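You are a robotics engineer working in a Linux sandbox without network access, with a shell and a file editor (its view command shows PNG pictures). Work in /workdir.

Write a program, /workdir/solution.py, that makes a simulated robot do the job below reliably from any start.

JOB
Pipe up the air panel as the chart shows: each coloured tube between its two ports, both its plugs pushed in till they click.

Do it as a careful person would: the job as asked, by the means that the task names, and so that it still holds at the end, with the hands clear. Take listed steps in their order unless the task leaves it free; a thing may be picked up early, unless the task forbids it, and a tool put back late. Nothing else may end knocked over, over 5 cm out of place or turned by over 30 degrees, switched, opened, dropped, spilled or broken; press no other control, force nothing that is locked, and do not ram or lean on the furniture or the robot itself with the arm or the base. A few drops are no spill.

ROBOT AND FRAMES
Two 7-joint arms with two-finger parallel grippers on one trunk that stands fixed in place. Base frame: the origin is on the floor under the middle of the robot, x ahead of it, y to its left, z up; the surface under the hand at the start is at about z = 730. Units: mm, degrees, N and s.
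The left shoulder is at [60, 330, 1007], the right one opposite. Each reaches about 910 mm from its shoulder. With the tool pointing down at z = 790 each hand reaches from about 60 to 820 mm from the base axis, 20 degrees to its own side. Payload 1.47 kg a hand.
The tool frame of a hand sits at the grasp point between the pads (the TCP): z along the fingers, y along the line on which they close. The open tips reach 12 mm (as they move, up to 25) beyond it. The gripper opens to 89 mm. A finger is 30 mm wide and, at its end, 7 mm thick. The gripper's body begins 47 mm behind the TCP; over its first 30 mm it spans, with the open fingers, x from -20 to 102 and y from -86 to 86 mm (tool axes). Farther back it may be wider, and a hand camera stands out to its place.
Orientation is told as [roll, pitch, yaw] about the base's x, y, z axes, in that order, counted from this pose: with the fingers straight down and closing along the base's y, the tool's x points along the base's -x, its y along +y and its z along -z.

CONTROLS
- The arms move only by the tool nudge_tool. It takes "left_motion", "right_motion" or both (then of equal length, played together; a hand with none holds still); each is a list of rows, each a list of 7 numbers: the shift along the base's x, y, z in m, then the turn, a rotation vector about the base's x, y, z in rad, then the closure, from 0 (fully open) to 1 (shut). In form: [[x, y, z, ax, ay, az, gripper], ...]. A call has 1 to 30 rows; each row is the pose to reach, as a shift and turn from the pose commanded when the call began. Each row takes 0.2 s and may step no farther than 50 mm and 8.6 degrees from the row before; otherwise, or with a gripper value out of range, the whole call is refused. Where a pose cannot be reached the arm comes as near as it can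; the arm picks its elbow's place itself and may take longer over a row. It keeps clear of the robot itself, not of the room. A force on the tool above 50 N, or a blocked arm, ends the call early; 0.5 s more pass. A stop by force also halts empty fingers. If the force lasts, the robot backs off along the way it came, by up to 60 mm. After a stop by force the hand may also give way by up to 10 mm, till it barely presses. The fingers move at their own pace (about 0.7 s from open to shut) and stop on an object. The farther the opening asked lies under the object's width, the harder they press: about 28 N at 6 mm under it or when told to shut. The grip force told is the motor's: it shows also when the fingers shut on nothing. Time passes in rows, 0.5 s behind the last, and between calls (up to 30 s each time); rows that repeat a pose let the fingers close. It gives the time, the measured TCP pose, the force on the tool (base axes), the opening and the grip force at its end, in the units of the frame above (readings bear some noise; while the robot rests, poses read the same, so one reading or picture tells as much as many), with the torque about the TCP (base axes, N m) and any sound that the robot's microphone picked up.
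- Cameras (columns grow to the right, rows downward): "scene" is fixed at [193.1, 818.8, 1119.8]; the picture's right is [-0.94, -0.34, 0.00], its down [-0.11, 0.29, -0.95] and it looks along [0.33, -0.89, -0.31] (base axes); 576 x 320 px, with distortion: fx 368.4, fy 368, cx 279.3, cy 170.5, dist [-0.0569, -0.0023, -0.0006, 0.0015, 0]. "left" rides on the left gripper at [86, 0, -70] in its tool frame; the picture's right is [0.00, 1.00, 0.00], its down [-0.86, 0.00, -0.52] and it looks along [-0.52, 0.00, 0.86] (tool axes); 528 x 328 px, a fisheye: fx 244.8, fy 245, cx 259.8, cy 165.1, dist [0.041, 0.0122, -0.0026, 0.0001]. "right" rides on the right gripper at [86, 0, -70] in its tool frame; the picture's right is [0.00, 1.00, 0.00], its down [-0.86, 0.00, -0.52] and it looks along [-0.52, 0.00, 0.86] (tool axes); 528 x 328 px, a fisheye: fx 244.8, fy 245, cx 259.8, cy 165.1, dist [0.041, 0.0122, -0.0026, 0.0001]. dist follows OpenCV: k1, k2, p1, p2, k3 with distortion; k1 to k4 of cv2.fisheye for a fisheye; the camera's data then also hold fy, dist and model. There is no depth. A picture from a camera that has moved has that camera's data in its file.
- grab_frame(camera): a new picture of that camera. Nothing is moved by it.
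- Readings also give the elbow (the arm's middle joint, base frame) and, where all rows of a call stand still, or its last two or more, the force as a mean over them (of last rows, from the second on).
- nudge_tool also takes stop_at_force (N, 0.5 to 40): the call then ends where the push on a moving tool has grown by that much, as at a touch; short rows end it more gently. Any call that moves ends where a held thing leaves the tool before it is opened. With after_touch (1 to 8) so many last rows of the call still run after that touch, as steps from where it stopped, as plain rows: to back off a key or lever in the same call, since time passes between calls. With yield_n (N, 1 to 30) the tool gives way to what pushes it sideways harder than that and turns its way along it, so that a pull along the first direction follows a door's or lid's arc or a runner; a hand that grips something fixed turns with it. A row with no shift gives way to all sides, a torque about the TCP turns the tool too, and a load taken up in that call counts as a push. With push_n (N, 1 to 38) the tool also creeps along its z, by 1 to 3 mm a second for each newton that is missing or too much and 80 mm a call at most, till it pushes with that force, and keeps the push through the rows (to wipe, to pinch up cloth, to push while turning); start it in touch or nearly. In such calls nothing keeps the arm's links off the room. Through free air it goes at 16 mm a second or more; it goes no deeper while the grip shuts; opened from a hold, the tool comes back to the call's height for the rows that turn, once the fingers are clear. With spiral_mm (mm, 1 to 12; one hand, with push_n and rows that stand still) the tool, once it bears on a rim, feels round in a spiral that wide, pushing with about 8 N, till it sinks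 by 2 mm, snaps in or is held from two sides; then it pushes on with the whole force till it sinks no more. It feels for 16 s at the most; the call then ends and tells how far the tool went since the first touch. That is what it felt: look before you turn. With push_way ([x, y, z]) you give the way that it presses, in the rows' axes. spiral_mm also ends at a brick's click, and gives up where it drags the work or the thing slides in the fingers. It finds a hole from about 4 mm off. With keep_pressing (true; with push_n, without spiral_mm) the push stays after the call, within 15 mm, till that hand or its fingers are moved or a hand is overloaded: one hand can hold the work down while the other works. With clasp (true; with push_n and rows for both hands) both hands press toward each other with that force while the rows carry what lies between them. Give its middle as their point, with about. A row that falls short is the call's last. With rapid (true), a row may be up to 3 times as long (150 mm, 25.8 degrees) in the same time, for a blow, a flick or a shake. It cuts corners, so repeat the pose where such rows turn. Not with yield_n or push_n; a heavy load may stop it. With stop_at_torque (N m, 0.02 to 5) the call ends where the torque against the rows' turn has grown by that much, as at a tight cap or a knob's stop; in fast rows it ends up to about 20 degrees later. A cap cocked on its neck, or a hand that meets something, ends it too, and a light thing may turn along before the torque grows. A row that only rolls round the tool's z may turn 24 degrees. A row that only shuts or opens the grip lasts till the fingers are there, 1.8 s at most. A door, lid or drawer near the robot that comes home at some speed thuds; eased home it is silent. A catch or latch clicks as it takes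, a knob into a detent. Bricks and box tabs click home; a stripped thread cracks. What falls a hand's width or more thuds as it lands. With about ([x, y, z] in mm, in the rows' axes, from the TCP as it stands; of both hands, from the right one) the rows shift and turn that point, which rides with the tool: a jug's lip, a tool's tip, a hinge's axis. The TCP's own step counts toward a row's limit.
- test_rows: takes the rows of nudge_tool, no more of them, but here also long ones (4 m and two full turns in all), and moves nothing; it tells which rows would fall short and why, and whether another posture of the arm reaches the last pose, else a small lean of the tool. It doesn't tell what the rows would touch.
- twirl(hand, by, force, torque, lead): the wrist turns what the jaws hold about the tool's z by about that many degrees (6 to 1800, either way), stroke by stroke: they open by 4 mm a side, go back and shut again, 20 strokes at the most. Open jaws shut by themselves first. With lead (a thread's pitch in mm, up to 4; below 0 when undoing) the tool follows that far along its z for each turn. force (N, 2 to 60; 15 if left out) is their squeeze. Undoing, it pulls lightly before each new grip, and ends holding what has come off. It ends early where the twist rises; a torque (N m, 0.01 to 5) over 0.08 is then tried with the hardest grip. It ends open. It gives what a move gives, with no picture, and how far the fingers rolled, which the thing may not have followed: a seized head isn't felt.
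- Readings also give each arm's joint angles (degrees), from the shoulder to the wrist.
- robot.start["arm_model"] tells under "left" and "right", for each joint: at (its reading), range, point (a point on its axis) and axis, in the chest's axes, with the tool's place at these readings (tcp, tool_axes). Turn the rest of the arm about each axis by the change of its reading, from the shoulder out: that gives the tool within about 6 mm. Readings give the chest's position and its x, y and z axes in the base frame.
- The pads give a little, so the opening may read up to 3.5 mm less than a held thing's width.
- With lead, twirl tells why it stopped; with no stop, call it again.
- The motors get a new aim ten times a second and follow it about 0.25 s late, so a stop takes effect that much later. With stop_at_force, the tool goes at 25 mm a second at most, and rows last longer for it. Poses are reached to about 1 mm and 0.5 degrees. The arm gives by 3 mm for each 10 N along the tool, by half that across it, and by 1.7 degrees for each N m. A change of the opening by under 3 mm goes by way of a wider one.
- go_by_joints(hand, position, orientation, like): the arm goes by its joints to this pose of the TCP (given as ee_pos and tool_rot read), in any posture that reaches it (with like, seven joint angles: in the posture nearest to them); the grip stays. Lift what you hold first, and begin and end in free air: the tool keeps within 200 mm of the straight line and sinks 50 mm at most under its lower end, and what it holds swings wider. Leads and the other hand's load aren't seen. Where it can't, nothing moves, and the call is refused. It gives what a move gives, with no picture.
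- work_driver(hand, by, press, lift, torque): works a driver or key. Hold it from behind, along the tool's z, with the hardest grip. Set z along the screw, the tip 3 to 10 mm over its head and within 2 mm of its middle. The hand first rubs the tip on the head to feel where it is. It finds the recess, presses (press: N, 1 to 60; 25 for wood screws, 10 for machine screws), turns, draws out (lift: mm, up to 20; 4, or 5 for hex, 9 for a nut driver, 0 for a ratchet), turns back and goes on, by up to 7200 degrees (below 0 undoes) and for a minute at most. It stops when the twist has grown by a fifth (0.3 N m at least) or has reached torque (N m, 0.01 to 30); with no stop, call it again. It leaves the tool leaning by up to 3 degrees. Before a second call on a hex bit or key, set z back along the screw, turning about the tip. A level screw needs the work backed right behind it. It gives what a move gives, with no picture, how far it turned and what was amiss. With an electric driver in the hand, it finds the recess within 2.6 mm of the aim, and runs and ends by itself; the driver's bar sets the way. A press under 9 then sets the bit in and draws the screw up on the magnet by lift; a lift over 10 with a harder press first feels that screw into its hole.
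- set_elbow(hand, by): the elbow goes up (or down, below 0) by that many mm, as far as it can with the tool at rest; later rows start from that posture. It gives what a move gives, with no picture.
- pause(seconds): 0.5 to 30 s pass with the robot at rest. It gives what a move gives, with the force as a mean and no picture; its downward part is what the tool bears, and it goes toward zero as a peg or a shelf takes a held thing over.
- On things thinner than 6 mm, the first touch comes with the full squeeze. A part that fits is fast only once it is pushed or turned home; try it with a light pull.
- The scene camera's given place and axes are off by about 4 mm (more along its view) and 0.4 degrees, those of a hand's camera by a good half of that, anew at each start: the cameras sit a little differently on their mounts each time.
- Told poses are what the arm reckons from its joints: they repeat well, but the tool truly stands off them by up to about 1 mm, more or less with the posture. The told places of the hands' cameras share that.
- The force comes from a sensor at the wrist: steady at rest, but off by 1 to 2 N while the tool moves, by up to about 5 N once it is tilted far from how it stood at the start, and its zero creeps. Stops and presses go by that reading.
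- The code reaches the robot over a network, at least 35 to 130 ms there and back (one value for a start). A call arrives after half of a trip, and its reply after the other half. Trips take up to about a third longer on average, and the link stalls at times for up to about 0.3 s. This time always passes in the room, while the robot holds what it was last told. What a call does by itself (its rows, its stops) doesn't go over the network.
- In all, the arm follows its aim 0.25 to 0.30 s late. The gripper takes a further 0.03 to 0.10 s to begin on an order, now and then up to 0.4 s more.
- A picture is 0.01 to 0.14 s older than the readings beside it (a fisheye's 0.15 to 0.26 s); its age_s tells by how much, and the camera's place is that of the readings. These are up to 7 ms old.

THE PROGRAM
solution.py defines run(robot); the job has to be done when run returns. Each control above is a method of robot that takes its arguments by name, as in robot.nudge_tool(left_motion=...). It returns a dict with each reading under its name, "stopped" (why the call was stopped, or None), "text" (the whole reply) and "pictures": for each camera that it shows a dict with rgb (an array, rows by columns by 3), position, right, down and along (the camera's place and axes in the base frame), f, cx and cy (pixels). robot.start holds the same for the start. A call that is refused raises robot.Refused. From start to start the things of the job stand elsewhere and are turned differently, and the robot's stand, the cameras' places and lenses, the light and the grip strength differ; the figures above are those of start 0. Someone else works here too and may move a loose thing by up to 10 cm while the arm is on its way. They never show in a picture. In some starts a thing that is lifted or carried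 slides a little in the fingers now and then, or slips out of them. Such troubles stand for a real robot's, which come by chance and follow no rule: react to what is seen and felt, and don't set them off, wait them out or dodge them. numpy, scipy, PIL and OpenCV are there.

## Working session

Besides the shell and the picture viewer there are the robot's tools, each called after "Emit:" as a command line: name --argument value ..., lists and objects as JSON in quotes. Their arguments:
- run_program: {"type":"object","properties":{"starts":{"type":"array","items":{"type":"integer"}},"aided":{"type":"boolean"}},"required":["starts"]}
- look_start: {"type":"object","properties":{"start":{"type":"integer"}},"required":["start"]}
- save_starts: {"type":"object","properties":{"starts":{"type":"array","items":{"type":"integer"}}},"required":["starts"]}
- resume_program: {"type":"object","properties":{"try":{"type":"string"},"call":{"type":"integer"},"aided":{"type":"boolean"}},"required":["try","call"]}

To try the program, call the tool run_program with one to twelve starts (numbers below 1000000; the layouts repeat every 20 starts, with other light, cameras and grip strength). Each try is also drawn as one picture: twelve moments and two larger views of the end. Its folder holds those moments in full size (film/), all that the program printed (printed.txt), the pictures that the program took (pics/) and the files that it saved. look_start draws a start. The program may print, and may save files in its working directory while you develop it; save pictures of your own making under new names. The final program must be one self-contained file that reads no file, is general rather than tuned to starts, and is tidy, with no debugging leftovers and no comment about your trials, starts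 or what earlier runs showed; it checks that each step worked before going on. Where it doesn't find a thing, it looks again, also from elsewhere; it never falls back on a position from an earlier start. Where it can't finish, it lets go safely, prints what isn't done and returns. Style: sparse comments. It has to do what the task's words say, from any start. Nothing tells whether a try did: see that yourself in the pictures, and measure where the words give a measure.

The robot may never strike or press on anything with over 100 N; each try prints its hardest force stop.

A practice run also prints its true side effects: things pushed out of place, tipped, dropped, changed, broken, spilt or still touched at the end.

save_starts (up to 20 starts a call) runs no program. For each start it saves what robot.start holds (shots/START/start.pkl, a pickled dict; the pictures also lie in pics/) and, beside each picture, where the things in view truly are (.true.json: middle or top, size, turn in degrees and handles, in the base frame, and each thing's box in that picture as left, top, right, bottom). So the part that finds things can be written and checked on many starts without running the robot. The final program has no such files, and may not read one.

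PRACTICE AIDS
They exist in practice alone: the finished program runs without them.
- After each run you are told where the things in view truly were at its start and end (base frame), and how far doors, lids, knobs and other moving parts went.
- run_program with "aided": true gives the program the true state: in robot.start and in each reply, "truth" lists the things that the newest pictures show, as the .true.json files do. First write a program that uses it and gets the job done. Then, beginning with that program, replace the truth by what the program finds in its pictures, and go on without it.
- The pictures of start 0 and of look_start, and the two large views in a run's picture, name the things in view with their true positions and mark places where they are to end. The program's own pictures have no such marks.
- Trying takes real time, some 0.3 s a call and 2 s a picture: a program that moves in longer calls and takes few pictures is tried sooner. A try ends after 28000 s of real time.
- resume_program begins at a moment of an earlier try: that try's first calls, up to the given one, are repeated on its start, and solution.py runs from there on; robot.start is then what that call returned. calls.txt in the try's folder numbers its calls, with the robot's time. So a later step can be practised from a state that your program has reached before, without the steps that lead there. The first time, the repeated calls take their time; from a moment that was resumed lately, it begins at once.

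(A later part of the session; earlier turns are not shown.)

Emit:
run_program --starts '[250011,361218,472300,583413,694521,705602,816723,927844,138965,249086,350107,461228]' --aided false

```text
start 250011: the program ran to its end; ended at 1201 s after 546 calls; force stops 0; side effects: none; picture: runs/032_start250011/film.png
truly, at the start (base frame, mm): blue air tube middle [358.0, -100.0, 734.0]; blue plug middle [468.0, -22.0, 736.0], turned -74.0 degrees; blue plug middle [492.0, -109.0, 736.0], turned -76.0 degrees; red air tube middle [306.0, -169.0, 735.0]; red plug middle [425.0, -105.0, 736.0], turned -81.0 degrees; red plug middle [440.0, -194.0, 736.0], turned -81.0 degrees; yellow air tube middle [398.0, 283.0, 733.0]; yellow plug middle [530.0, 311.0, 736.0], turned -98.0 degrees; yellow plug middle [519.0, 221.0, 736.0], turned -98.0 degrees; green air tube middle [299.0, 187.0, 733.0]; green plug middle [431.0, 214.0, 736.0], turned -98.0 degrees; green plug middle [419.0, 125.0, 736.0], turned -98.0 degrees; black air tube middle [352.0, -93.0, 735.0]; black plug middle [488.0, -68.0, 736.0], turned -99.0 degrees; black plug middle [466.0, -159.0, 736.0], turned -97.0 degrees
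truly, at the end (base frame, mm): blue air tube middle [469.0, 239.0, 758.0]; blue plug middle [574.0, 95.0, 775.0], turned 90.0 degrees; blue plug middle [574.0, 380.0, 775.0], turned 91.0 degrees; red air tube middle [468.0, 152.0, 754.0]; red plug middle [574.0, 295.0, 775.0], turned -90.0 degrees; red plug middle [574.0, 10.0, 774.0], turned -90.0 degrees; yellow air tube middle [452.0, 121.0, 749.0]; yellow plug middle [574.0, 190.0, 774.0], turned -90.0 degrees; yellow plug middle [574.0, 50.0, 775.0], turned -90.0 degrees; green air tube middle [461.0, -153.0, 756.0]; green plug middle [574.0, -270.0, 775.0], turned 89.0 degrees; green plug middle [574.0, -30.0, 775.0], turned 91.0 degrees; black air tube middle [452.0, -117.0, 750.0]; black plug middle [574.0, -70.0, 774.0], turned -90.0 degrees; black plug middle [574.0, -140.0, 774.0], turned -90.0 degrees

start 361218: the program ran to its end; ended at 856 s after 382 calls; force stops 0; side effects: none; picture: runs/032_start361218/film.png
truly, at the start (base frame, mm): blue air tube middle [441.0, -1.0, 733.0]; blue plug middle [537.0, 94.0, 736.0], turned -65.0 degrees; blue plug middle [576.0, 13.0, 736.0], turned -65.0 degrees; red air tube middle [315.0, -154.0, 730.0]; red plug middle [434.0, -91.0, 737.0], turned -81.0 degrees; red plug middle [447.0, -179.0, 736.0], turned -82.0 degrees; yellow air tube middle [433.0, 360.0, 733.0]; yellow plug middle [549.0, 430.0, 736.0], turned -78.0 degrees; yellow plug middle [567.0, 342.0, 736.0], turned -78.0 degrees; green air tube middle [457.0, 230.0, 733.0]; green plug middle [585.0, 273.0, 736.0], turned -91.0 degrees; green plug middle [584.0, 183.0, 736.0], turned -91.0 degrees; black air tube middle [390.0, -71.0, 735.0]; black plug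 middle [456.0, 35.0, 736.0], turned -56.0 degrees; black plug middle [506.0, -40.0, 736.0], turned -56.0 degrees
truly, at the end (base frame, mm): blue air tube middle [520.0, 235.0, 749.0]; blue plug middle [624.0, 380.0, 775.0], turned -90.0 degrees; blue plug middle [624.0, 95.0, 775.0], turned -90.0 degrees; red air tube middle [519.0, 148.0, 754.0]; red plug middle [624.0, 295.0, 775.0], turned -89.0 degrees; red plug middle [624.0, 10.0, 775.0], turned -91.0 degrees; yellow air tube middle [501.0, 123.0, 753.0]; yellow plug middle [624.0, 190.0, 775.0], turned -90.0 degrees; yellow plug middle [624.0, 50.0, 775.0], turned -90.0 degrees; green air tube middle [512.0, -153.0, 750.0]; green plug middle [624.0, -30.0, 775.0], turned -90.0 degrees; green plug middle [624.0, -270.0, 775.0], turned -90.0 degrees; black air tube middle [515.0, -116.0, 752.0]; black plug middle [624.0, -70.0, 775.0], turned -90.0 degrees; black plug middle [624.0, -140.0, 775.0], turned -90.0 degrees

start 472300: the program ran to its end; ended at 839 s after 376 calls; force stops 0; side effects: none; picture: runs/032_start472300/film.png
truly, at the start (base frame, mm): blue air tube middle [421.0, 26.0, 735.0]; blue plug middle [547.0, 61.0, 736.0], turned -92.0 degrees; blue plug middle [551.0, -22.0, 737.0], turned -92.0 degrees; red air tube middle [456.0, -377.0, 733.0]; red plug middle [556.0, -286.0, 736.0], turned -67.0 degrees; red plug middle [591.0, -369.0, 736.0], turned -67.0 degrees; yellow air tube middle [310.0, 295.0, 730.0]; yellow plug middle [430.0, 355.0, 736.0], turned -82.0 degrees; yellow plug middle [442.0, 267.0, 736.0], turned -82.0 degrees; green air tube middle [458.0, 32.0, 734.0]; green plug middle [561.0, 123.0, 736.0], turned -67.0 degrees;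 green plug middle [591.0, 37.0, 736.0], turned -68.0 degrees; black air tube middle [421.0, -186.0, 733.0]; black plug middle [501.0, -77.0, 736.0], turned -56.0 degrees; black plug middle [551.0, -152.0, 736.0], turned -56.0 degrees
truly, at the end (base frame, mm): blue air tube middle [519.0, 187.0, 752.0]; blue plug middle [624.0, 330.0, 775.0], turned -90.0 degrees; blue plug middle [624.0, 45.0, 775.0], turned -90.0 degrees; red air tube middle [518.0, 103.0, 757.0]; red plug middle [624.0, 245.0, 775.0], turned -90.0 degrees; red plug middle [624.0, -40.0, 775.0], turned -90.0 degrees; yellow air tube middle [502.0, 75.0, 751.0]; yellow plug middle [624.0, 140.0, 775.0], turned -90.0 degrees; yellow plug middle [624.0, 0.0, 775.0], turned -90.0 degrees; green air tube middle [510.0, -199.0, 757.0]; green plug middle [624.0, -320.0, 774.0], turned 89.0 degrees; green plug middle [624.0, -80.0, 775.0], turned 91.0 degrees; black air tube middle [500.0, -157.0, 751.0]; black plug middle [624.0, -120.0, 775.0], turned -90.0 degrees; black plug middle [624.0, -190.0, 775.0], turned -90.0 degrees

start 583413: the program ran to its end; ended at 781 s after 368 calls; force stops 0; side effects: none; picture: runs/032_start583413/film.png
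truly, at the start (base frame, mm): blue air tube middle [332.0, -37.0, 733.0]; blue plug middle [431.0, 56.0, 736.0], turned -66.0 degrees; blue plug middle [467.0, -26.0, 736.0], turned -66.0 degrees; red air tube middle [264.0, -220.0, 733.0]; red plug middle [369.0, -136.0, 736.0], turned -71.0 degrees; red plug middle [399.0, -221.0, 736.0], turned -71.0 degrees; yellow air tube middle [290.0, 309.0, 734.0]; yellow plug middle [398.0, 391.0, 736.0], turned -72.0 degrees; yellow plug middle [426.0, 305.0, 737.0], turned -73.0 degrees; green air tube middle [366.0, 242.0, 733.0]; green plug middle [495.0, 283.0, 736.0], turned -92.0 degrees; green plug middle [492.0, 193.0, 736.0], turned -92.0 degrees; black air tube middle [253.0, -41.0, 733.0]; black plug middle [358.0, 41.0, 736.0], turned -76.0 degrees; black plug middle [388.0, -43.0, 736.0], turned -68.0 degrees; tube chart middle [773.0, 68.0, 863.0], turned -78.0 degrees
truly, at the end (base frame, mm): blue air tube middle [419.0, 236.0, 751.0]; blue plug middle [524.0, 380.0, 775.0], turned -90.0 degrees; blue plug middle [524.0, 95.0, 775.0], turned -90.0 degrees; red air tube middle [420.0, 151.0, 758.0]; red plug middle [524.0, 10.0, 775.0], turned 90.0 degrees; red plug middle [524.0, 295.0, 775.0], turned 90.0 degrees; yellow air tube middle [402.0, 127.0, 751.0]; yellow plug middle [524.0, 190.0, 775.0], turned -90.0 degrees; yellow plug middle [524.0, 50.0, 775.0], turned -90.0 degrees; green air tube middle [411.0, -148.0, 754.0]; green plug middle [524.0, -30.0, 775.0], turned -90.0 degrees; green plug middle [524.0, -270.0, 775.0], turned -90.0 degrees; black air tube middle [400.0, -106.0, 749.0]; black plug middle [524.0, -70.0, 775.0], turned -90.0 degrees; black plug middle [524.0, -140.0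, 775.0], turned -89.0 degrees

start 694521: the program ran to its end; ended at 863 s after 373 calls; force stops 0; side effects: none; picture: runs/032_start694521/film.png
truly, at the start (base frame, mm): blue air tube middle [463.0, 37.0, 733.0]; blue plug middle [589.0, 86.0, 736.0], turned -88.0 degrees; blue plug middle [591.0, -4.0, 736.0], turned -88.0 degrees; red air tube middle [453.0, -273.0, 733.0]; red plug middle [542.0, -171.0, 736.0], turned -61.0 degrees; red plug middle [586.0, -250.0, 736.0], turned -61.0 degrees; yellow air tube middle [428.0, 501.0, 733.0]; yellow plug middle [561.0, 524.0, 736.0], turned -100.0 degrees; yellow plug middle [546.0, 435.0, 736.0], turned -100.0 degrees; green air tube middle [377.0, 310.0, 733.0]; green plug middle [506.0, 349.0, 736.0], turned -93.0 degrees; green plug middle [502.0, 259.0, 736.0], turned -93.0 degrees; black air tube middle [366.0, 59.0, 734.0]; black plug middle [469.0, 145.0, 736.0], turned -69.0 degrees; black plug middle [501.0, 62.0, 736.0], turned -70.0 degrees
truly, at the end (base frame, mm): blue air tube middle [520.0, 336.0, 752.0]; blue plug middle [624.0, 480.0, 775.0], turned -90.0 degrees; blue plug middle [624.0, 195.0, 775.0], turned -90.0 degrees; red air tube middle [518.0, 251.0, 756.0]; red plug middle [624.0, 395.0, 775.0], turned -90.0 degrees; red plug middle [624.0, 110.0, 775.0], turned -90.0 degrees; yellow air tube middle [502.0, 225.0, 749.0]; yellow plug middle [624.0, 290.0, 775.0], turned -90.0 degrees; yellow plug middle [624.0, 150.0, 775.0], turned -90.0 degrees; green air tube middle [510.0, -49.0, 755.0]; green plug middle [624.0, 70.0, 775.0], turned -90.0 degrees; green plug middle [624.0, -170.0, 775.0], turned -90.0 degrees; black air tube middle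 [500.0, -7.0, 751.0]; black plug middle [624.0, 30.0, 775.0], turned -90.0 degrees; black plug middle [624.0, -40.0, 775.0], turned -90.0 degrees

start 705602: the program ran to its end; ended at 732 s after 335 calls; force stops 0; side effects: none; picture: runs/032_start705602/film.png
truly, at the start (base frame, mm): blue air tube middle [393.0, -11.0, 736.0]; blue plug middle [527.0, -15.0, 736.0], turned -113.0 degrees; blue plug middle [492.0, -98.0, 736.0], turned -113.0 degrees; red air tube middle [269.0, -387.0, 731.0]; red plug middle [381.0, -312.0, 736.0], turned -76.0 degrees; red plug middle [403.0, -398.0, 736.0], turned -76.0 degrees; yellow air tube middle [362.0, 148.0, 733.0]; yellow plug middle [479.0, 202.0, 736.0], turned -83.0 degrees; yellow plug middle [498.0, 114.0, 736.0], turned -83.0 degrees; green air tube middle [307.0, 27.0, 733.0]; green plug middle [392.0, 145.0, 737.0], turned -54.0 degrees; green plug middle [446.0, 26.0, 736.0], turned -68.0 degrees; black air tube middle [323.0, -203.0, 733.0]; black plug middle [454.0, -169.0, 736.0], turned -95.0 degrees; black plug middle [446.0, -259.0, 736.0], turned -95.0 degrees
truly, at the end (base frame, mm): blue air tube middle [470.0, 136.0, 753.0]; blue plug middle [574.0, 280.0, 775.0], turned -90.0 degrees; blue plug middle [574.0, -5.0, 775.0], turned -90.0 degrees; red air tube middle [468.0, 52.0, 755.0]; red plug middle [574.0, 195.0, 775.0], turned -90.0 degrees; red plug middle [574.0, -90.0, 775.0], turned -90.0 degrees; yellow air tube middle [453.0, 26.0, 748.0]; yellow plug middle [574.0, 90.0, 775.0], turned -90.0 degrees; yellow plug middle [573.0, -50.0, 775.0], turned -90.0 degrees; green air tube middle [460.0, -246.0, 755.0]; green plug middle [574.0, -130.0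, 775.0], turned -90.0 degrees; green plug middle [574.0, -370.0, 775.0], turned -90.0 degrees; black air tube middle [459.0, -230.0, 750.0]; black plug middle [574.0, -170.0, 775.0], turned -90.0 degrees; black plug middle [574.0, -240.0, 775.0], turned -90.0 degrees

start 816723: the program ran to its end; ended at 790 s after 362 calls; force stops 0; side effects: none; picture: runs/032_start816723/film.png
truly, at the start (base frame, mm): blue air tube middle [330.0, -32.0, 734.0]; blue plug middle [456.0, 9.0, 736.0], turned -86.0 degrees; blue plug middle [460.0, -79.0, 736.0], turned -96.0 degrees; red air tube middle [286.0, -315.0, 732.0]; red plug middle [393.0, -233.0, 736.0], turned -72.0 degrees; red plug middle [421.0, -318.0, 736.0], turned -72.0 degrees; yellow air tube middle [363.0, 329.0, 733.0]; yellow plug middle [498.0, 337.0, 736.0], turned -106.0 degrees; yellow plug middle [474.0, 251.0, 736.0], turned -106.0 degrees; green air tube middle [270.0, 51.0, 733.0]; green plug middle [370.0, 157.0, 736.0], turned -52.0 degrees; green plug middle [391.0, 69.0, 736.0], turned -59.0 degrees; black air tube middle [397.0, -61.0, 733.0]; black plug middle [535.0, -72.0, 736.0], turned -112.0 degrees; black plug middle [491.0, -153.0, 736.0], turned -111.0 degrees
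truly, at the end (base frame, mm): blue air tube middle [470.0, 187.0, 752.0]; blue plug middle [574.0, 330.0, 775.0], turned -90.0 degrees; blue plug middle [574.0, 45.0, 775.0], turned -90.0 degrees; red air tube middle [469.0, 102.0, 752.0]; red plug middle [574.0, 245.0, 775.0], turned -90.0 degrees; red plug middle [574.0, -40.0, 775.0], turned -90.0 degrees; yellow air tube middle [451.0, 68.0, 755.0]; yellow plug middle [574.0, 0.0, 775.0], turned 90.0 degrees; yellow plug middle [574.0, 140.0, 775.0], turned 90.0 degrees; green air tube middle [460.0, -199.0, 754.0]; green plug middle [574.0, -80.0, 775.0], turned -90.0 degrees; green plug middle [573.0, -320.0, 775.0], turned -90.0 degrees; black air tube middle [450.0, -150.0, 750.0]; black plug middle [574.0, -120.0, 775.0], turned -90.0 degrees; black plug middle [574.0, -190.0, 775.0], turned -90.0 degrees

start 927844: the program ran to its end; ended at 765 s after 354 calls; force stops 0; side effects: none; picture: runs/032_start927844/film.png
truly, at the start (base frame, mm): blue air tube middle [334.0, 28.0, 734.0]; blue plug middle [467.0, 47.0, 736.0], turned -102.0 degrees; blue plug middle [450.0, -41.0, 736.0], turned -102.0 degrees; red air tube middle [370.0, -247.0, 733.0]; red plug middle [503.0, -226.0, 736.0], turned -101.0 degrees; red plug middle [487.0, -315.0, 736.0], turned -101.0 degrees; yellow air tube middle [376.0, 401.0, 733.0]; yellow plug middle [510.0, 381.0, 736.0], turned -118.0 degrees; yellow plug middle [467.0, 302.0, 736.0], turned -118.0 degrees; green air tube middle [371.0, 225.0, 733.0]; green plug middle [505.0, 210.0, 736.0], turned -116.0 degrees; green plug middle [466.0, 129.0, 736.0], turned -116.0 degrees; black air tube middle [410.0, -38.0, 733.0];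 black plug middle [542.0, -13.0, 736.0], turned -99.0 degrees; black plug middle [529.0, -102.0, 736.0], turned -99.0 degrees
truly, at the end (base frame, mm): blue air tube middle [470.0, 238.0, 751.0]; blue plug middle [574.0, 380.0, 775.0], turned -90.0 degrees; blue plug middle [574.0, 95.0, 775.0], turned -90.0 degrees; red air tube middle [469.0, 152.0, 752.0]; red plug middle [574.0, 295.0, 775.0], turned -90.0 degrees; red plug middle [574.0, 10.0, 775.0], turned -90.0 degrees; yellow air tube middle [451.0, 123.0, 752.0]; yellow plug middle [574.0, 190.0, 775.0], turned -90.0 degrees; yellow plug middle [574.0, 50.0, 775.0], turned -90.0 degrees; green air tube middle [460.0, -151.0, 754.0]; green plug middle [574.0, -30.0, 775.0], turned -90.0 degrees; green plug middle [574.0, -270.0, 775.0], turned -90.0 degrees; black air tube middle [450.0, -98.0, 750.0]; black plug middle [574.0, -70.0, 775.0], turned -90.0 degrees; black plug middle [574.0, -140.0, 775.0], turned -90.0 degrees

start 138965: the program ran to its end; ended at 711 s after 336 calls; force stops 0; side effects: none; picture: runs/032_start138965/film.png
truly, at the start (base frame, mm): blue air tube middle [316.0, 137.0, 733.0]; blue plug middle [444.0, 181.0, 736.0], turned -90.0 degrees; blue plug middle [443.0, 91.0, 736.0], turned -90.0 degrees; red air tube middle [269.0, -217.0, 733.0]; red plug middle [373.0, -131.0, 736.0], turned -69.0 degrees; red plug middle [404.0, -215.0, 736.0], turned -69.0 degrees; yellow air tube middle [338.0, 483.0, 733.0]; yellow plug middle [471.0, 507.0, 736.0], turned -99.0 degrees; yellow plug middle [457.0, 418.0, 736.0], turned -99.0 degrees; green air tube middle [269.0, 283.0, 733.0]; green plug middle [401.0, 313.0, 736.0], turned -97.0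 degrees; green plug middle [391.0, 224.0, 736.0], turned -97.0 degrees; black air tube middle [260.0, 25.0, 733.0]; black plug middle [350.0, 126.0, 737.0], turned -61.0 degrees; black plug middle [394.0, 47.0, 736.0], turned -61.0 degrees; tube chart middle [785.0, 65.0, 863.0], turned -96.0 degrees
truly, at the end (base frame, mm): blue air tube middle [419.0, 336.0, 753.0]; blue plug middle [524.0, 480.0, 775.0], turned -90.0 degrees; blue plug middle [524.0, 195.0, 775.0], turned -90.0 degrees; red air tube middle [418.0, 251.0, 756.0]; red plug middle [524.0, 395.0, 775.0], turned -90.0 degrees; red plug middle [524.0, 110.0, 775.0], turned -90.0 degrees; yellow air tube middle [402.0, 219.0, 750.0]; yellow plug middle [524.0, 290.0, 775.0], turned -90.0 degrees; yellow plug middle [524.0, 150.0, 775.0], turned -90.0 degrees; green air tube middle [412.0, -50.0, 752.0]; green plug middle [524.0, 70.0, 775.0], turned -90.0 degrees; green plug middle [524.0, -170.0, 775.0], turned -90.0 degrees; black air tube middle [400.0, -11.0, 751.0]; black plug middle [524.0, 30.0, 775.0], turned -90.0 degrees; black plug middle [524.0, -40.0, 775.0], turned -90.0 degrees

start 249086: the program ran to its end; ended at 728 s after 342 calls; force stops 0; side effects: none; picture: runs/032_start249086/film.png
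truly, at the start (base frame, mm): blue air tube middle [397.0, 16.0, 733.0]; blue plug middle [532.0, 21.0, 736.0], turned -104.0 degrees; blue plug middle [505.0, -65.0, 736.0], turned -107.0 degrees; red air tube middle [342.0, -253.0, 732.0]; red plug middle [477.0, -253.0, 736.0], turned -109.0 degrees; red plug middle [448.0, -338.0, 736.0], turned -109.0 degrees; yellow air tube middle [340.0, 317.0, 732.0]; yellow plug middle [462.0, 376.0, 736.0], turned -83.0 degrees; yellow plug middle [472.0, 288.0, 736.0], turned -83.0 degrees; green air tube middle [384.0, 99.0, 735.0]; green plug middle [489.0, 195.0, 736.0], turned -61.0 degrees; green plug middle [507.0, 114.0, 736.0], turned -58.0 degrees; black air tube middle [444.0, -151.0, 733.0]; black plug middle [574.0, -113.0, 736.0], turned -93.0 degrees; black plug middle [569.0, -203.0, 736.0], turned -93.0 degrees
truly, at the end (base frame, mm): blue air tube middle [520.0, 190.0, 753.0]; blue plug middle [624.0, 330.0, 775.0], turned -90.0 degrees; blue plug middle [624.0, 45.0, 775.0], turned -90.0 degrees; red air tube middle [518.0, 102.0, 755.0]; red plug middle [624.0, 245.0, 775.0], turned -90.0 degrees; red plug middle [624.0, -40.0, 775.0], turned -90.0 degrees; yellow air tube middle [504.0, 84.0, 749.0]; yellow plug middle [624.0, 140.0, 775.0], turned -90.0 degrees; yellow plug middle [624.0, 0.0, 775.0], turned -90.0 degrees; green air tube middle [510.0, -201.0, 755.0]; green plug middle [624.0, -80.0, 775.0], turned -90.0 degrees; green plug middle [624.0, -320.0, 775.0], turned -90.0 degrees; black air tube middle [500.0, -162.0, 751.0]; black plug middle [624.0, -120.0, 775.0], turned -90.0 degrees; black plug middle [624.0, -190.0, 775.0], turned -90.0 degrees

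start 350107: the program ran to its end; ended at 719 s after 337 calls; force stops 0; side effects: none; picture: runs/032_start350107/film.png
truly, at the start (base frame, mm): blue air tube middle [311.0, 104.0, 734.0]; blue plug middle [439.0, 105.0, 736.0], turned -114.0 degrees; blue plug middle [421.0, 13.0, 736.0], turned -114.0 degrees; red air tube middle [338.0, -167.0, 734.0]; red plug middle [468.0, -202.0, 736.0], turned -125.0 degrees; red plug middle [418.0, -276.0, 736.0], turned -125.0 degrees; yellow air tube middle [259.0, 299.0, 734.0]; yellow plug middle [354.0, 406.0, 736.0], turned -56.0 degrees; yellow plug middle [385.0, 320.0, 736.0], turned -60.0 degrees; green air tube middle [291.0, 205.0, 735.0]; green plug middle [419.0, 249.0, 736.0], turned -91.0 degrees; green plug middle [418.0, 165.0, 736.0], turned -86.0 degrees; black air tube middle [276.0, -59.0, 733.0]; black plug middle [410.0, -42.0, 736.0], turned -102.0 degrees; black plug middle [390.0, -130.0, 736.0], turned -97.0 degrees
truly, at the end (base frame, mm): blue air tube middle [420.0, 237.0, 754.0]; blue plug middle [524.0, 380.0, 775.0], turned -90.0 degrees; blue plug middle [524.0, 95.0, 775.0], turned -90.0 degrees; red air tube middle [420.0, 157.0, 752.0]; red plug middle [524.0, 295.0, 775.0], turned -90.0 degrees; red plug middle [524.0, 10.0, 775.0], turned -90.0 degrees; yellow air tube middle [401.0, 118.0, 751.0]; yellow plug middle [524.0, 190.0, 775.0], turned -90.0 degrees; yellow plug middle [524.0, 50.0, 775.0], turned -90.0 degrees; green air tube middle [412.0, -149.0, 749.0]; green plug middle [524.0, -30.0, 775.0], turned -90.0 degrees; green plug middle [524.0, -270.0, 775.0], turned -90.0 degrees; black air tube middle [400.0, -105.0, 753.0];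 black plug middle [524.0, -70.0, 775.0], turned -90.0 degrees; black plug middle [524.0, -140.0, 775.0], turned -90.0 degrees

start 461228: the program ran to its end; ended at 763 s after 343 calls; force stops 0; side effects: none; picture: runs/032_start461228/film.png
truly, at the start (base frame, mm): blue air tube middle [443.0, 143.0, 734.0]; blue plug middle [552.0, 221.0, 736.0], turned -72.0 degrees; blue plug middle [579.0, 134.0, 736.0], turned -73.0 degrees; red air tube middle [460.0, -88.0, 733.0]; red plug middle [591.0, -119.0, 736.0], turned -123.0 degrees; red plug middle [543.0, -195.0, 736.0], turned -123.0 degrees; yellow air tube middle [439.0, 442.0, 733.0]; yellow plug middle [521.0, 550.0, 736.0], turned -57.0 degrees; yellow plug middle [570.0, 475.0, 736.0], turned -57.0 degrees; green air tube middle [408.0, 298.0, 733.0]; green plug middle [523.0, 368.0, 736.0], turned -79.0 degrees; green plug middle [541.0, 279.0, 736.0], turned -79.0 degrees; black air tube middle [407.0, 61.0, 734.0]; black plug middle [541.0, 80.0, 737.0], turned -102.0 degrees; black plug middle [523.0, -9.0, 736.0], turned -103.0 degrees
truly, at the end (base frame, mm): blue air tube middle [519.0, 336.0, 752.0]; blue plug middle [624.0, 480.0, 775.0], turned -90.0 degrees; blue plug middle [624.0, 195.0, 775.0], turned -90.0 degrees; red air tube middle [518.0, 254.0, 756.0]; red plug middle [624.0, 395.0, 775.0], turned -90.0 degrees; red plug middle [624.0, 110.0, 775.0], turned -90.0 degrees; yellow air tube middle [501.0, 223.0, 750.0]; yellow plug middle [624.0, 290.0, 775.0], turned -90.0 degrees; yellow plug middle [624.0, 150.0, 775.0], turned -90.0 degrees; green air tube middle [511.0, -51.0, 753.0]; green plug middle [624.0, 70.0, 775.0], turned -90.0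 degrees; green plug middle [624.0, -170.0, 775.0], turned -90.0 degrees; black air tube middle [501.0, -5.0, 749.0]; black plug middle [624.0, 30.0, 775.0], turned -90.0 degrees; black plug middle [624.0, -40.0, 775.0], turned -90.0 degrees
```

```bash
cd /workdir; for d in runs/032_*; do echo "$d: $(wc -c < $d/printed.txt) $(head -c 300 $d/printed.txt)"; done; cat seq.py; python seq.py 032; ls runs/032_start250011 runs/032_start250011/film; sed -n 60,75p runs/032_start250011/calls.txt | cut -c1-250
```

```text
runs/032_start138965: 0 
runs/032_start249086: 0 
runs/032_start250011: 0 
runs/032_start350107: 0 
runs/032_start361218: 0 
runs/032_start461228: 0 
runs/032_start472300: 0 
runs/032_start583413: 0 
runs/032_start694521: 0 
runs/032_start705602: 0 
runs/032_start816723: 0 
runs/032_start927844: 0 
import sys,glob
for d in sorted(glob.glob('/workdir/runs/'+sys.argv[1]+'*')):
    L=[l.split() for l in open(d+'/calls.txt') if l[0].isdigit()]
    s=''.join({'nudge_tool':'n','grab_frame':'g','test_rows':'t','go_by_joints':'J'}.get(l[3],'?') for l in L)
    print('==',d.split('/')[-1],len(s), open(d+'/printed.txt').read().strip())
    import re
    pos=0
    for m in re.finditer(r'(nggngg)+nJ*',s):
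        if m.start()>pos: print('  %3d %6.0fs %s'%(pos+1,float(L[pos][1]),s[pos:m.start()]), '| survey x%d'%(m[0].count('g')//4))
        pos=m.end()
== 032_start138965 336 
    1      3s nJJgg | survey x1
   13     19s ggnng | survey x1
   25     40s tngngnnnnnnnnnnnngnnnnnnnn | survey x1
   58    116s tngngnnnnnnnngnnnnnnnn | survey x1
   87    167s tngngnnnnnnnnnnnngnnnnnnnn | survey x1
  121    249s tngngnnnnnnnngnnnnnnnn | survey x1
  150    298s tngngnnnnnnnnnnnngnnnnnnnn | survey x1
  183    378s tngngnnnnnnnngnnnnnnnn | survey x1
  212    428s tngngnnnnnnnnnnnngnnnnnnnn | survey x1
  245    516s tngngnnnnnnnngnnnnnnnn | survey x1
  274    563s tngngnnnnnnnnnnnngnnnnnnnn | survey x1
  308    665s tngngnnnnnnnngnnnnnnnn | survey x1
== 032_start249086 342 
    1      2s nJJgg | survey x1
   13     19s ggnng | survey x1
   25     41s tngngnnnnnnnnnnnngnnnnnnnn | survey x1
   58    120s tngngnnnnnnnngnnnnnnnn | survey x1
   87    174s tngngnnnnnnnnnnnngnnnnngnnnnnnnn | survey x1
  126    263s tngngnnnnnnnngnnnnnnnn | survey x1
  156    319s tngngnnnnnnnnnnnngnnnnnnnn | survey x1
  190    399s tngngnnnnnnnngnnnnnnnn | survey x1
  219    447s tngngnnnnnnnnnnnngnnnnnnnn | survey x1
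  252    536s tngngnnnnnnnngnnnnnnnn | survey x1
  281    583s tngngnnnnnnnnnnnngnnnnnnnn | survey x1
  314    677s tngngnnnnnnnngnnnnnnnn | survey x1
== 032_start250011 546 
    1      2s nJJgg | survey x1
   13     19s ggnng | survey x1
   25     44s tngngnnnnnnnnnnnngnnnnnnnn | survey x3
   70    153s tngngnnnnnnnngnnnnnnnn | survey x1
   99    204s tngngnnnnnnnnnnnngnnnnnnnn | survey x1
  133    308s tngngnnnnnnnngnnnnnnnn | survey x2
  168    366s tngngnnnnnnnnnnnngnnnnngnnnnnnnn | survey x2
  214    470s tngngnnnnnnnngnnnnnnnnn | survey x2
  251    539s tnnnnnnnnnnnn | survey x1
  271    591s tngngnnnnnnnnnnnngnnnnnnnn | survey x1
  304    669s tnnnnnnnnn | survey x1
  321    710s tngngnnnnnnnngnnnnnnnnn | survey x1
  351    764s tnnnnnnnnnnnn | survey x1
  371    823s tnnnnnnnnnnnn | survey x1
  391    873s tngngnnnnnnnnnnnngnnnnnnnn | survey x1
  425    957s tngngnnnnnnnngnnnnnnnn | survey x1
  455   1013s nnnnnnnnnnnnnnnnnnnnnnnnnnnnnnnnnnnnnnnnnnnnnnnnnnnnnnnnnnnnnnnnnnnnnnnnJnnnnnnnnnnnn | survey x1
== 032_start350107 337 
    1      2s nJJgg | survey x1
   13     19s ggnng | survey x1
   25     41s tngngnnnnnnnnnnnngnnnnnnnn | survey x1
   58    120s tngngnnnnnnnngnnnnnnnn | survey x1
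   87    172s tngngnnnnnnnnnnnngnnnnnnnn | survey x1
  120    261s tngngnnnnnnnngnnnnnnnn | survey x1
  149    308s tngngnnnnnnnnnnnngnnnnnnnn | survey x1
  182    392s tngngnnnnnnnngnnnnnnnn | survey x1
  211    445s ttngngnnnnnnnnnnnngnnnnnnnn | survey x1
  246    540s tngngnnnnnnnngnnnnnnnn | survey x1
  275    588s tngngnnnnnnnnnnnngnnnnnnnn | survey x1
  309    672s tngngnnnnnnnngnnnnnnnn | survey x1
== 032_start361218 382 
    1      2s nJJgg | survey x1
   13     20s ggnng | survey x1
   26     44s tngngnnnnnnnnnnnngnnnnnnnn | survey x3
   71    158s tngngnnnnnnnngnnnnnnnn | survey x1
  101    216s tngngnnnnnnnnnnnngnnnnnnnn | survey x1
  134    296s tngngnnnnnnnngnnnnnnnn | survey x1
  164    350s tngngnnnnnnnnnnnngnnnnnnnn | survey x1
  197    431s tngngnnnnnnnngnnnnnnnn | survey x1
  226    484s tngngnnnnnnnnnnnnnnn | survey x1
  255    571s tngngnnnnnnnnnnnngnnnnnnnn | survey x1
  289    658s tngngnnnnnnnngnnnnnnnn | survey x1
  319    711s tngngnnnnnnnnnnnngnnnnnnnn | survey x1
  353    803s tngngnnnnnnnngnnnnnnnn | survey x1
== 032_start461228 343 
    1      3s nJJgg | survey x1
   13     23s ggnng | survey x1
   26     47s tngngnnnnnnnnnnnngnnnnnnnn | survey x1
   60    137s tngngnnnnnnnngnnnnnnnn | survey x1
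   91    199s tngngnnnnnnnnnnnngnnnnnnnn | survey x1
  124    278s tngngnnnnnnnngnnnnnnnn | survey x1
  154    332s tngngnnnnnnnnnnnngnnnnnnnn | survey x1
  187    424s tngngnnnnnnnngnnnnnnnn | survey x1
  217    475s tngngnnnnnnnnnnnngnnnnnnnn | survey x1
  251    573s tngngnnnnnnnngnnnnnnnn | survey x1
  281    627s tngngnnnnnnnnnnnngnnnnnnnn | survey x1
  314    713s tngngnnnnnnnngnnnnnnnn | survey x1
== 032_start472300 376 
    1      2s nJJgg | survey x1
   13     20s ggnng | survey x1
   25     43s tngngnnnnnnnnnnnngnnnnnnnn | survey x1
   58    123s tngngnnnnnnnngnnnnnnnn | survey x1
   87    173s tngngnnnnnnnnnnnngnnnnnnnn | survey x1
  120    264s tngngnnnnnnnngnnnnnnnn | survey x1
  149    315s tngngnnnnnnnnnnnngnnnnnnnn | survey x1
  182    396s tngngnnnnnnnngnnnnnnnn | survey x1
  212    452s tngngnnnnnnnnnnnngnnnnnnnn | survey x1
  245    554s tngngnnnnnnnngnnnnnnnn | survey x1
  274    609s tnnnnnnnnnnnn | survey x1
  294    662s tnnnnnnnnnnnn | survey x1
  314    709s tngngnnnnnnnnnnnngnnnnnnnn | survey x1
  347    787s tngngnnnnnnnngnnnnnnnn | survey x1
== 032_start583413 368 
    1      2s nJJgg | survey x1
   13     20s ggnng | survey x1
   25     41s tngngnnnnnnnnnnnngnnnnnnnnn | survey x1
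   59    122s tngngnnnnnnnngnnnnnnnn | survey x1
   88    175s tngngnnnnnnnnnnnngnnnnnnnnn | survey x1
  122    255s tngngnnnnnnnngnnnnnnnn | survey x1
  151    305s tngngnnnnnnnnnnnngnnnnnnnn | survey x1
  184    391s tngngnnnnnnnngnnnnnnnn | survey x1
  213    440s tngngnnnnnnnnnnnngnnnnnnnn | survey x1
  246    533s tngngnnnnnnnngnnnnnnnn | survey x3
  287    603s tnnnnnnnnnnnn | survey x1
  307    657s tngngnnnnnnnnnnnngnnnnnnnn | survey x1
  340    733s tngngnnnnnnnngnnnnnnnn | survey x1
== 032_start694521 373 
    1      3s nJJgg | survey x1
   13     22s ggnng | survey x1
   26     45s tngngnnnnnnnnnnnngnnnnnnnn | survey x1
   60    131s tngngnnnnnnnngnnnnnnnnn | survey x1
   91    188s tngngnnnnnnnnnnnngnnnnnnnn | survey x1
  125    281s tngngnnnnnnnngnnnnnnnn | survey x1
  155    334s tngngnnnnnnnnnnnngnnnnnnnn | survey x1
  190    436s tngngnnnnnnnngnnnnnnnn | survey x1
  220    492s tngngnnnnnnnnnnnngnnnnnnnn | survey x1
  253    588s tngngnnnnnnnngnnnnnnnn | survey x1
  283    638s tngngnnnnnnnnnnnnnnn | survey x1
  310    724s tngngnnnnnnnnnnnngnnnnnnnn | survey x1
  344    813s tngngnnnnnnnngnnnnnnnnn | survey x1
== 032_start705602 335 
    1      2s nJJgg | survey x1
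   13     19s ggnng | survey x1
   25     42s tngngnnnnnnnnnnnngnnnnnnnn | survey x1
   58    121s tngngnnnnnnnngnnnnnnnn | survey x1
   87    170s tngngnnnnnnnnnnnngnnnnnnnn | survey x1
  121    262s tngngnnnnnnnngnnnnnnnn | survey x1
  150    312s tngngnnnnnnnnnnnngnnnnnnnn | survey x1
  183    409s tngngnnnnnnnngnnnnnnnn | survey x1
  212    457s tngngnnnnnnnnnnnngnnnnnnnn | survey x1
  245    534s tngngnnnnnnnngnnnnnnnn | survey x1
  274    585s tngngnnnnnnnnnnnngnnnnnnnn | survey x1
  307    680s tngngnnnnnnnngnnnnnnnn | survey x1
== 032_start816723 362 
    1      2s nJJgg | survey x1
   13     19s ggnng | survey x1
   25     42s tngngnnnnnnnnnnnngnnnnnnnn | survey x1
   58    128s tngngnnnnnnnngnnnnngnnnnnnnn | survey x1
   93    186s tngngnnnnnnnnnnnngnnnnnnnn | survey x1
  127    287s tngngnnnnnnnngnnnnnnnn | survey x1
  156    338s tngngnnnnnnnnnnnngnnnnnnnn | survey x1
  189    415s tngngnnnnnnnngnnnnnnnn | survey x1
  219    469s tngngnnnnnnnnnnnngnnnnnnnn | survey x1
  252    561s tngngnnnnnnnngnnnnnnnn | survey x1
  281    614s tnnnnnnnnnnnn | survey x1
  301    658s tngngnnnnnnnnnnnngnnnnnnnn | survey x1
  334    738s tngngnnnnnnnngnnnnnnnn | survey x1
== 032_start927844 354 
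    1      2s nJJgg | survey x1
   13     19s ggnng | survey x1
   25     42s tngngnnnnnnnnnnnngnnnnnnnn | survey x1
   58    125s tngngnnnnnnnngnnnnnnnn | survey x1
   87    176s tngngnnnnnnnnnnnngnnnnnnnn | survey x1
  120    257s tngngnnnnnnnngnnnnnnnn | survey x1
  149    309s tngngnnnnnnnnnnnngnnnnnnnn | survey x1
  182    385s tngngnnnnnnnngnnnnnnnn | survey x1
  211    434s tngngnnnnnnnnnnnngnnnnnnnn | survey x1
  244    530s tngngnnnnnnnngnnnnnnnn | survey x1
  273    582s tnnnnnnnnnnnn | survey x1
  293    626s tngngnnnnnnnnnnnngnnnnnnnn | survey x1
  326    713s tngngnnnnnnnngnnnnnnnn | survey x1
runs/032_start250011:
calls.txt
film
film.png
pics
printed.txt
solution.py

runs/032_start250011/film:
00_0s.png
01_40s.png
02_75s.png
03_118s.png
04_179s.png
05_278s.png
06_433s.png
07_600s.png
08_790s.png
09_925s.png
10_1083s.png
11_1201s.png
60 131.1 s nudge_tool
61 131.2 s grab_frame
62 131.3 s grab_frame
63 138.1 s nudge_tool
64 138.2 s grab_frame
65 138.2 s grab_frame
66 140.8 s nudge_tool
67 140.8 s grab_frame
68 140.9 s grab_frame
69 149.4 s nudge_tool
70 152.6 s test_rows
71 155.4 s nudge_tool
72 155.5 s grab_frame
73 156.9 s nudge_tool
74 157.0 s grab_frame
75 158.6 s nudge_tool
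```

View /workdir/runs/032_start250011/film.png

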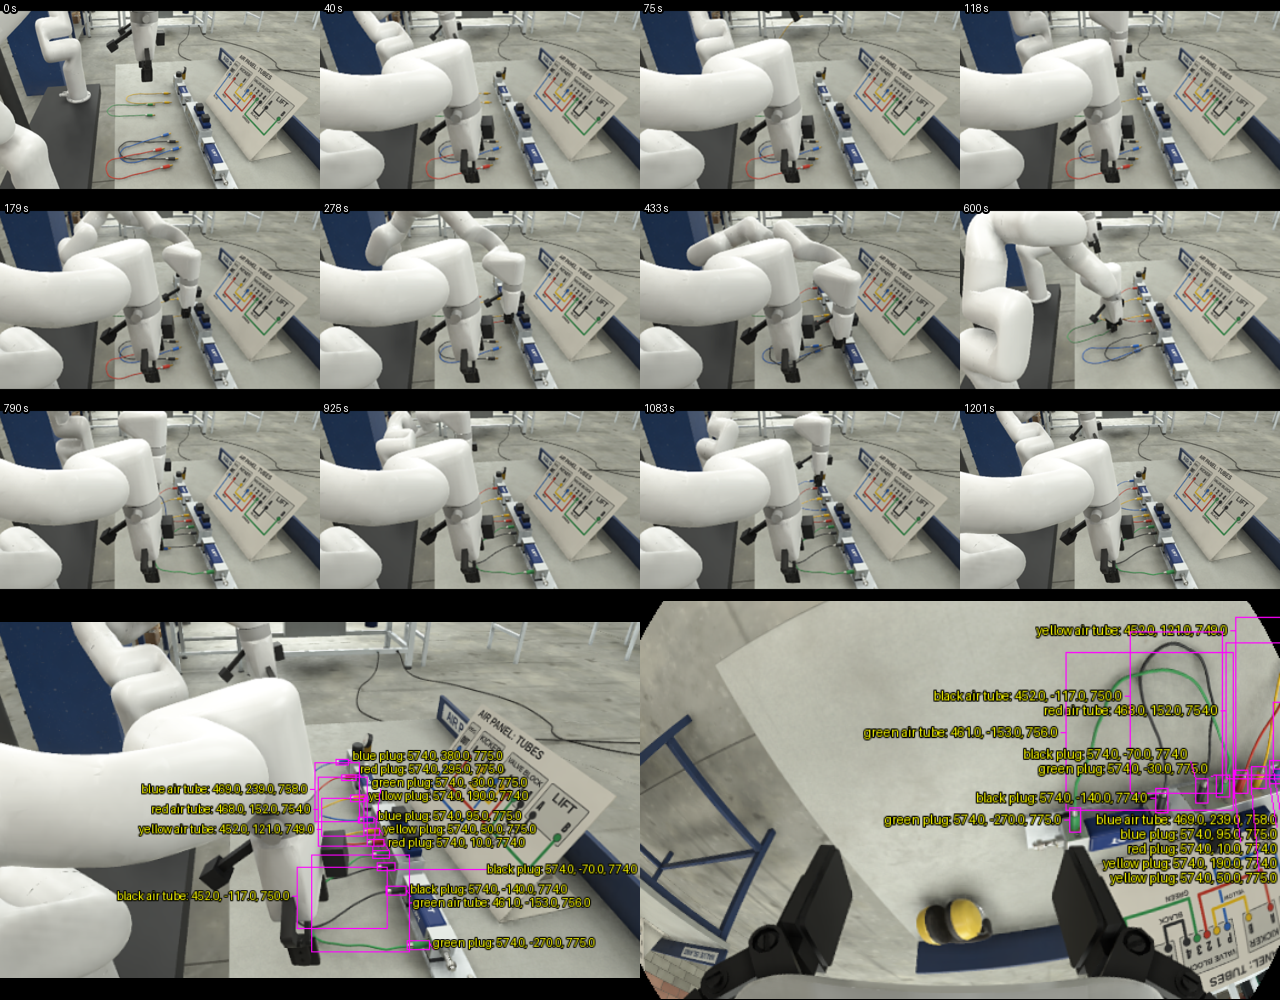

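```bash
cd /workdir && sed -n 303,316p runs/032_start250011/calls.txt; cat > solution.py <<'EOF'
def run(robot):
    print(robot.start["text"][:1500])
    print(robot.start.get("stopped"))
    robot.grab_frame(camera="left")
    robot.grab_frame(camera="right")
EOF
```

```text
303 667.5 s nudge_tool
304 668.8 s test_rows
305 671.4 s nudge_tool
306 672.7 s nudge_tool
307 676.1 s nudge_tool
308 677.6 s nudge_tool
309 683.2 s nudge_tool
310 689.0 s nudge_tool
311 690.5 s nudge_tool
312 696.1 s nudge_tool
313 699.0 s nudge_tool
314 701.2 s nudge_tool
315 701.3 s grab_frame
316 701.4 s grab_frame
```

Emit:
resume_program --try "032_start250011" --call 309

```text
start 250011: the program ran to its end; ended at 683 s after 2 calls; force stops 0; side effects: air green tube is still touched; picture: runs/033_start250011/film.png
truly, at the start (base frame, mm): blue air tube middle [358.0, -100.0, 734.0]; blue plug middle [468.0, -22.0, 736.0], turned -74.0 degrees; blue plug middle [492.0, -109.0, 736.0], turned -76.0 degrees; red air tube middle [306.0, -169.0, 735.0]; red plug middle [425.0, -105.0, 736.0], turned -81.0 degrees; red plug middle [440.0, -194.0, 736.0], turned -81.0 degrees; yellow air tube middle [398.0, 283.0, 733.0]; yellow plug middle [530.0, 311.0, 736.0], turned -98.0 degrees; yellow plug middle [519.0, 221.0, 736.0], turned -98.0 degrees; green air tube middle [299.0, 187.0, 733.0]; green plug middle [431.0, 214.0, 736.0], turned -98.0 degrees; green plug middle [419.0, 125.0, 736.0], turned -98.0 degrees; black air tube middle [352.0, -93.0, 735.0]; black plug middle [488.0, -68.0, 736.0], turned -99.0 degrees; black plug middle [466.0, -159.0, 736.0], turned -97.0 degrees
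truly, at the end (base frame, mm): blue air tube middle [370.0, -118.0, 733.0]; blue plug middle [497.0, -95.0, 737.0], turned -90.0 degrees; blue plug middle [496.0, -121.0, 737.0], turned -75.0 degrees; red air tube middle [468.0, 153.0, 757.0]; red plug middle [574.0, 295.0, 775.0], turned -90.0 degrees; red plug middle [574.0, 10.0, 775.0], turned -90.0 degrees; yellow air tube middle [451.0, 121.0, 750.0]; yellow plug middle [574.0, 190.0, 775.0], turned -90.0 degrees; yellow plug middle [574.0, 50.0, 775.0], turned -90.0 degrees; green air tube middle [400.0, -200.0, 808.0]; green plug middle [574.0, -270.0, 776.0], turned 89.0 degrees; green plug middle [411.0, -70.0, 739.0], turned 121.0 degrees; black air tube middle [451.0, -119.0, 755.0]; black plug middle [574.0, -70.0, 775.0], turned -90.0 degrees; black plug middle [574.0, -140.0, 775.0], turned -90.0 degrees
time: 683.2
left_ee_pos: [370.0, 379.5, 980.1]
left_tool_rot: [0.2, -10.3, 15.0]
left_wrist_force: [-0.3, 0.9, 0.9]
left_wrist_torque: [-0.15, -0.02, -0.03]
left_width: 88.4
left_grip_force: 0.1
left_joint angles: [-118.6, 70.1, 132.5, 147.3, -52.3, 87.2, -127.1]
left_elbow: [-32.2, 580.1, 1139.9]
right_ee_pos: [339.8, -215.7, 870.9]
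right_tool_rot: [0.0, 0.0, -64.6]
right_wrist_force: [2.1, -0.5, -0.7]
right_wrist_torque: [-0.06, -0.13, 0.03]
right_width: 3.6
right_grip_force: 27.7
right_joint angles: [-126.7, 29.2, 147.9, 157.6, -20.0, 49.5, -77.5]
right_elbow: [19.9, -430.0, 1284.0]
right joints allow a turn about the tool's z of: [260.0, -130.0]
chest position: [0.2, 0.1, 1007.0]
chest axes: [[1.0, 0.0, -0.0001], [0.0, 1.0, 0.0], [0.0001, 0.0, 1.0]]
stopped in row 4 (right hand): the force on the tool changed by as much as was asked; the commanded pose now lies on the row's line, as far along as the tool got
stopped in row 4 (right hand): the force on the tool changed by as much as was asked; the commanded pose now lies on the row's line, as far along as the tool got
```

```bash
cd /workdir && cp sol_v9.py solution.py && md5sum solution.py runs/032_start250011/solution.py; ls -t runs | head -2; d=runs/$(ls -t runs | head -1); cat $d/printed.txt; ls $d/pics | tail -5
```

```text
591386748fd851bdd2af9e83bc5e08ec  solution.py
591386748fd851bdd2af9e83bc5e08ec  runs/032_start250011/solution.py
033_start250011
032_start250011
time: 683.2
left_ee_pos: [370.0, 379.5, 980.1]
left_tool_rot: [0.2, -10.3, 15.0]
left_wrist_force: [-0.3, 0.9, 0.9]
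left_wrist_torque: [-0.15, -0.02, -0.03]
left_width: 88.4
left_grip_force: 0.1
left_joint angles: [-118.6, 70.1, 132.5, 147.3, -52.3, 87.2, -127.1]
left_elbow: [-32.2, 580.1, 1139.9]
right_ee_pos: [339.8, -215.7, 870.9]
right_tool_rot: [0.0, 0.0, -64.6]
right_wrist_force: [2.1, -0.5, -0.7]
right_wrist_torque: [-0.06, -0.13, 0.03]
right_width: 3.6
right_grip_force: 27.7
right_joint angles: [-126.7, 29.2, 147.9, 157.6, -20.0, 49.5, -77.5]
right_elbow: [19.9, -430.0, 1284.0]
right joints allow a turn about the tool's z of: [260.0, -130.0]
chest position: [0.2, 0.1, 1007.0]
chest axes: [[1.0, 0.0, -0.0001], [0.0, 1.0, 0.0], [0.0001, 0.0, 1.0]]
stopped in row 4 (right hand): the force on the tool changed by as much as was asked; the commanded pose now lies on the row's line, as far along as the tool got
stopped in row 4 (right hand): the force on the tool changed by as much as was asked; the commanded pose now lies on the row's line, as far along as the tool got
357_left.json
357_left.png
358_right.json
358_right.png
```

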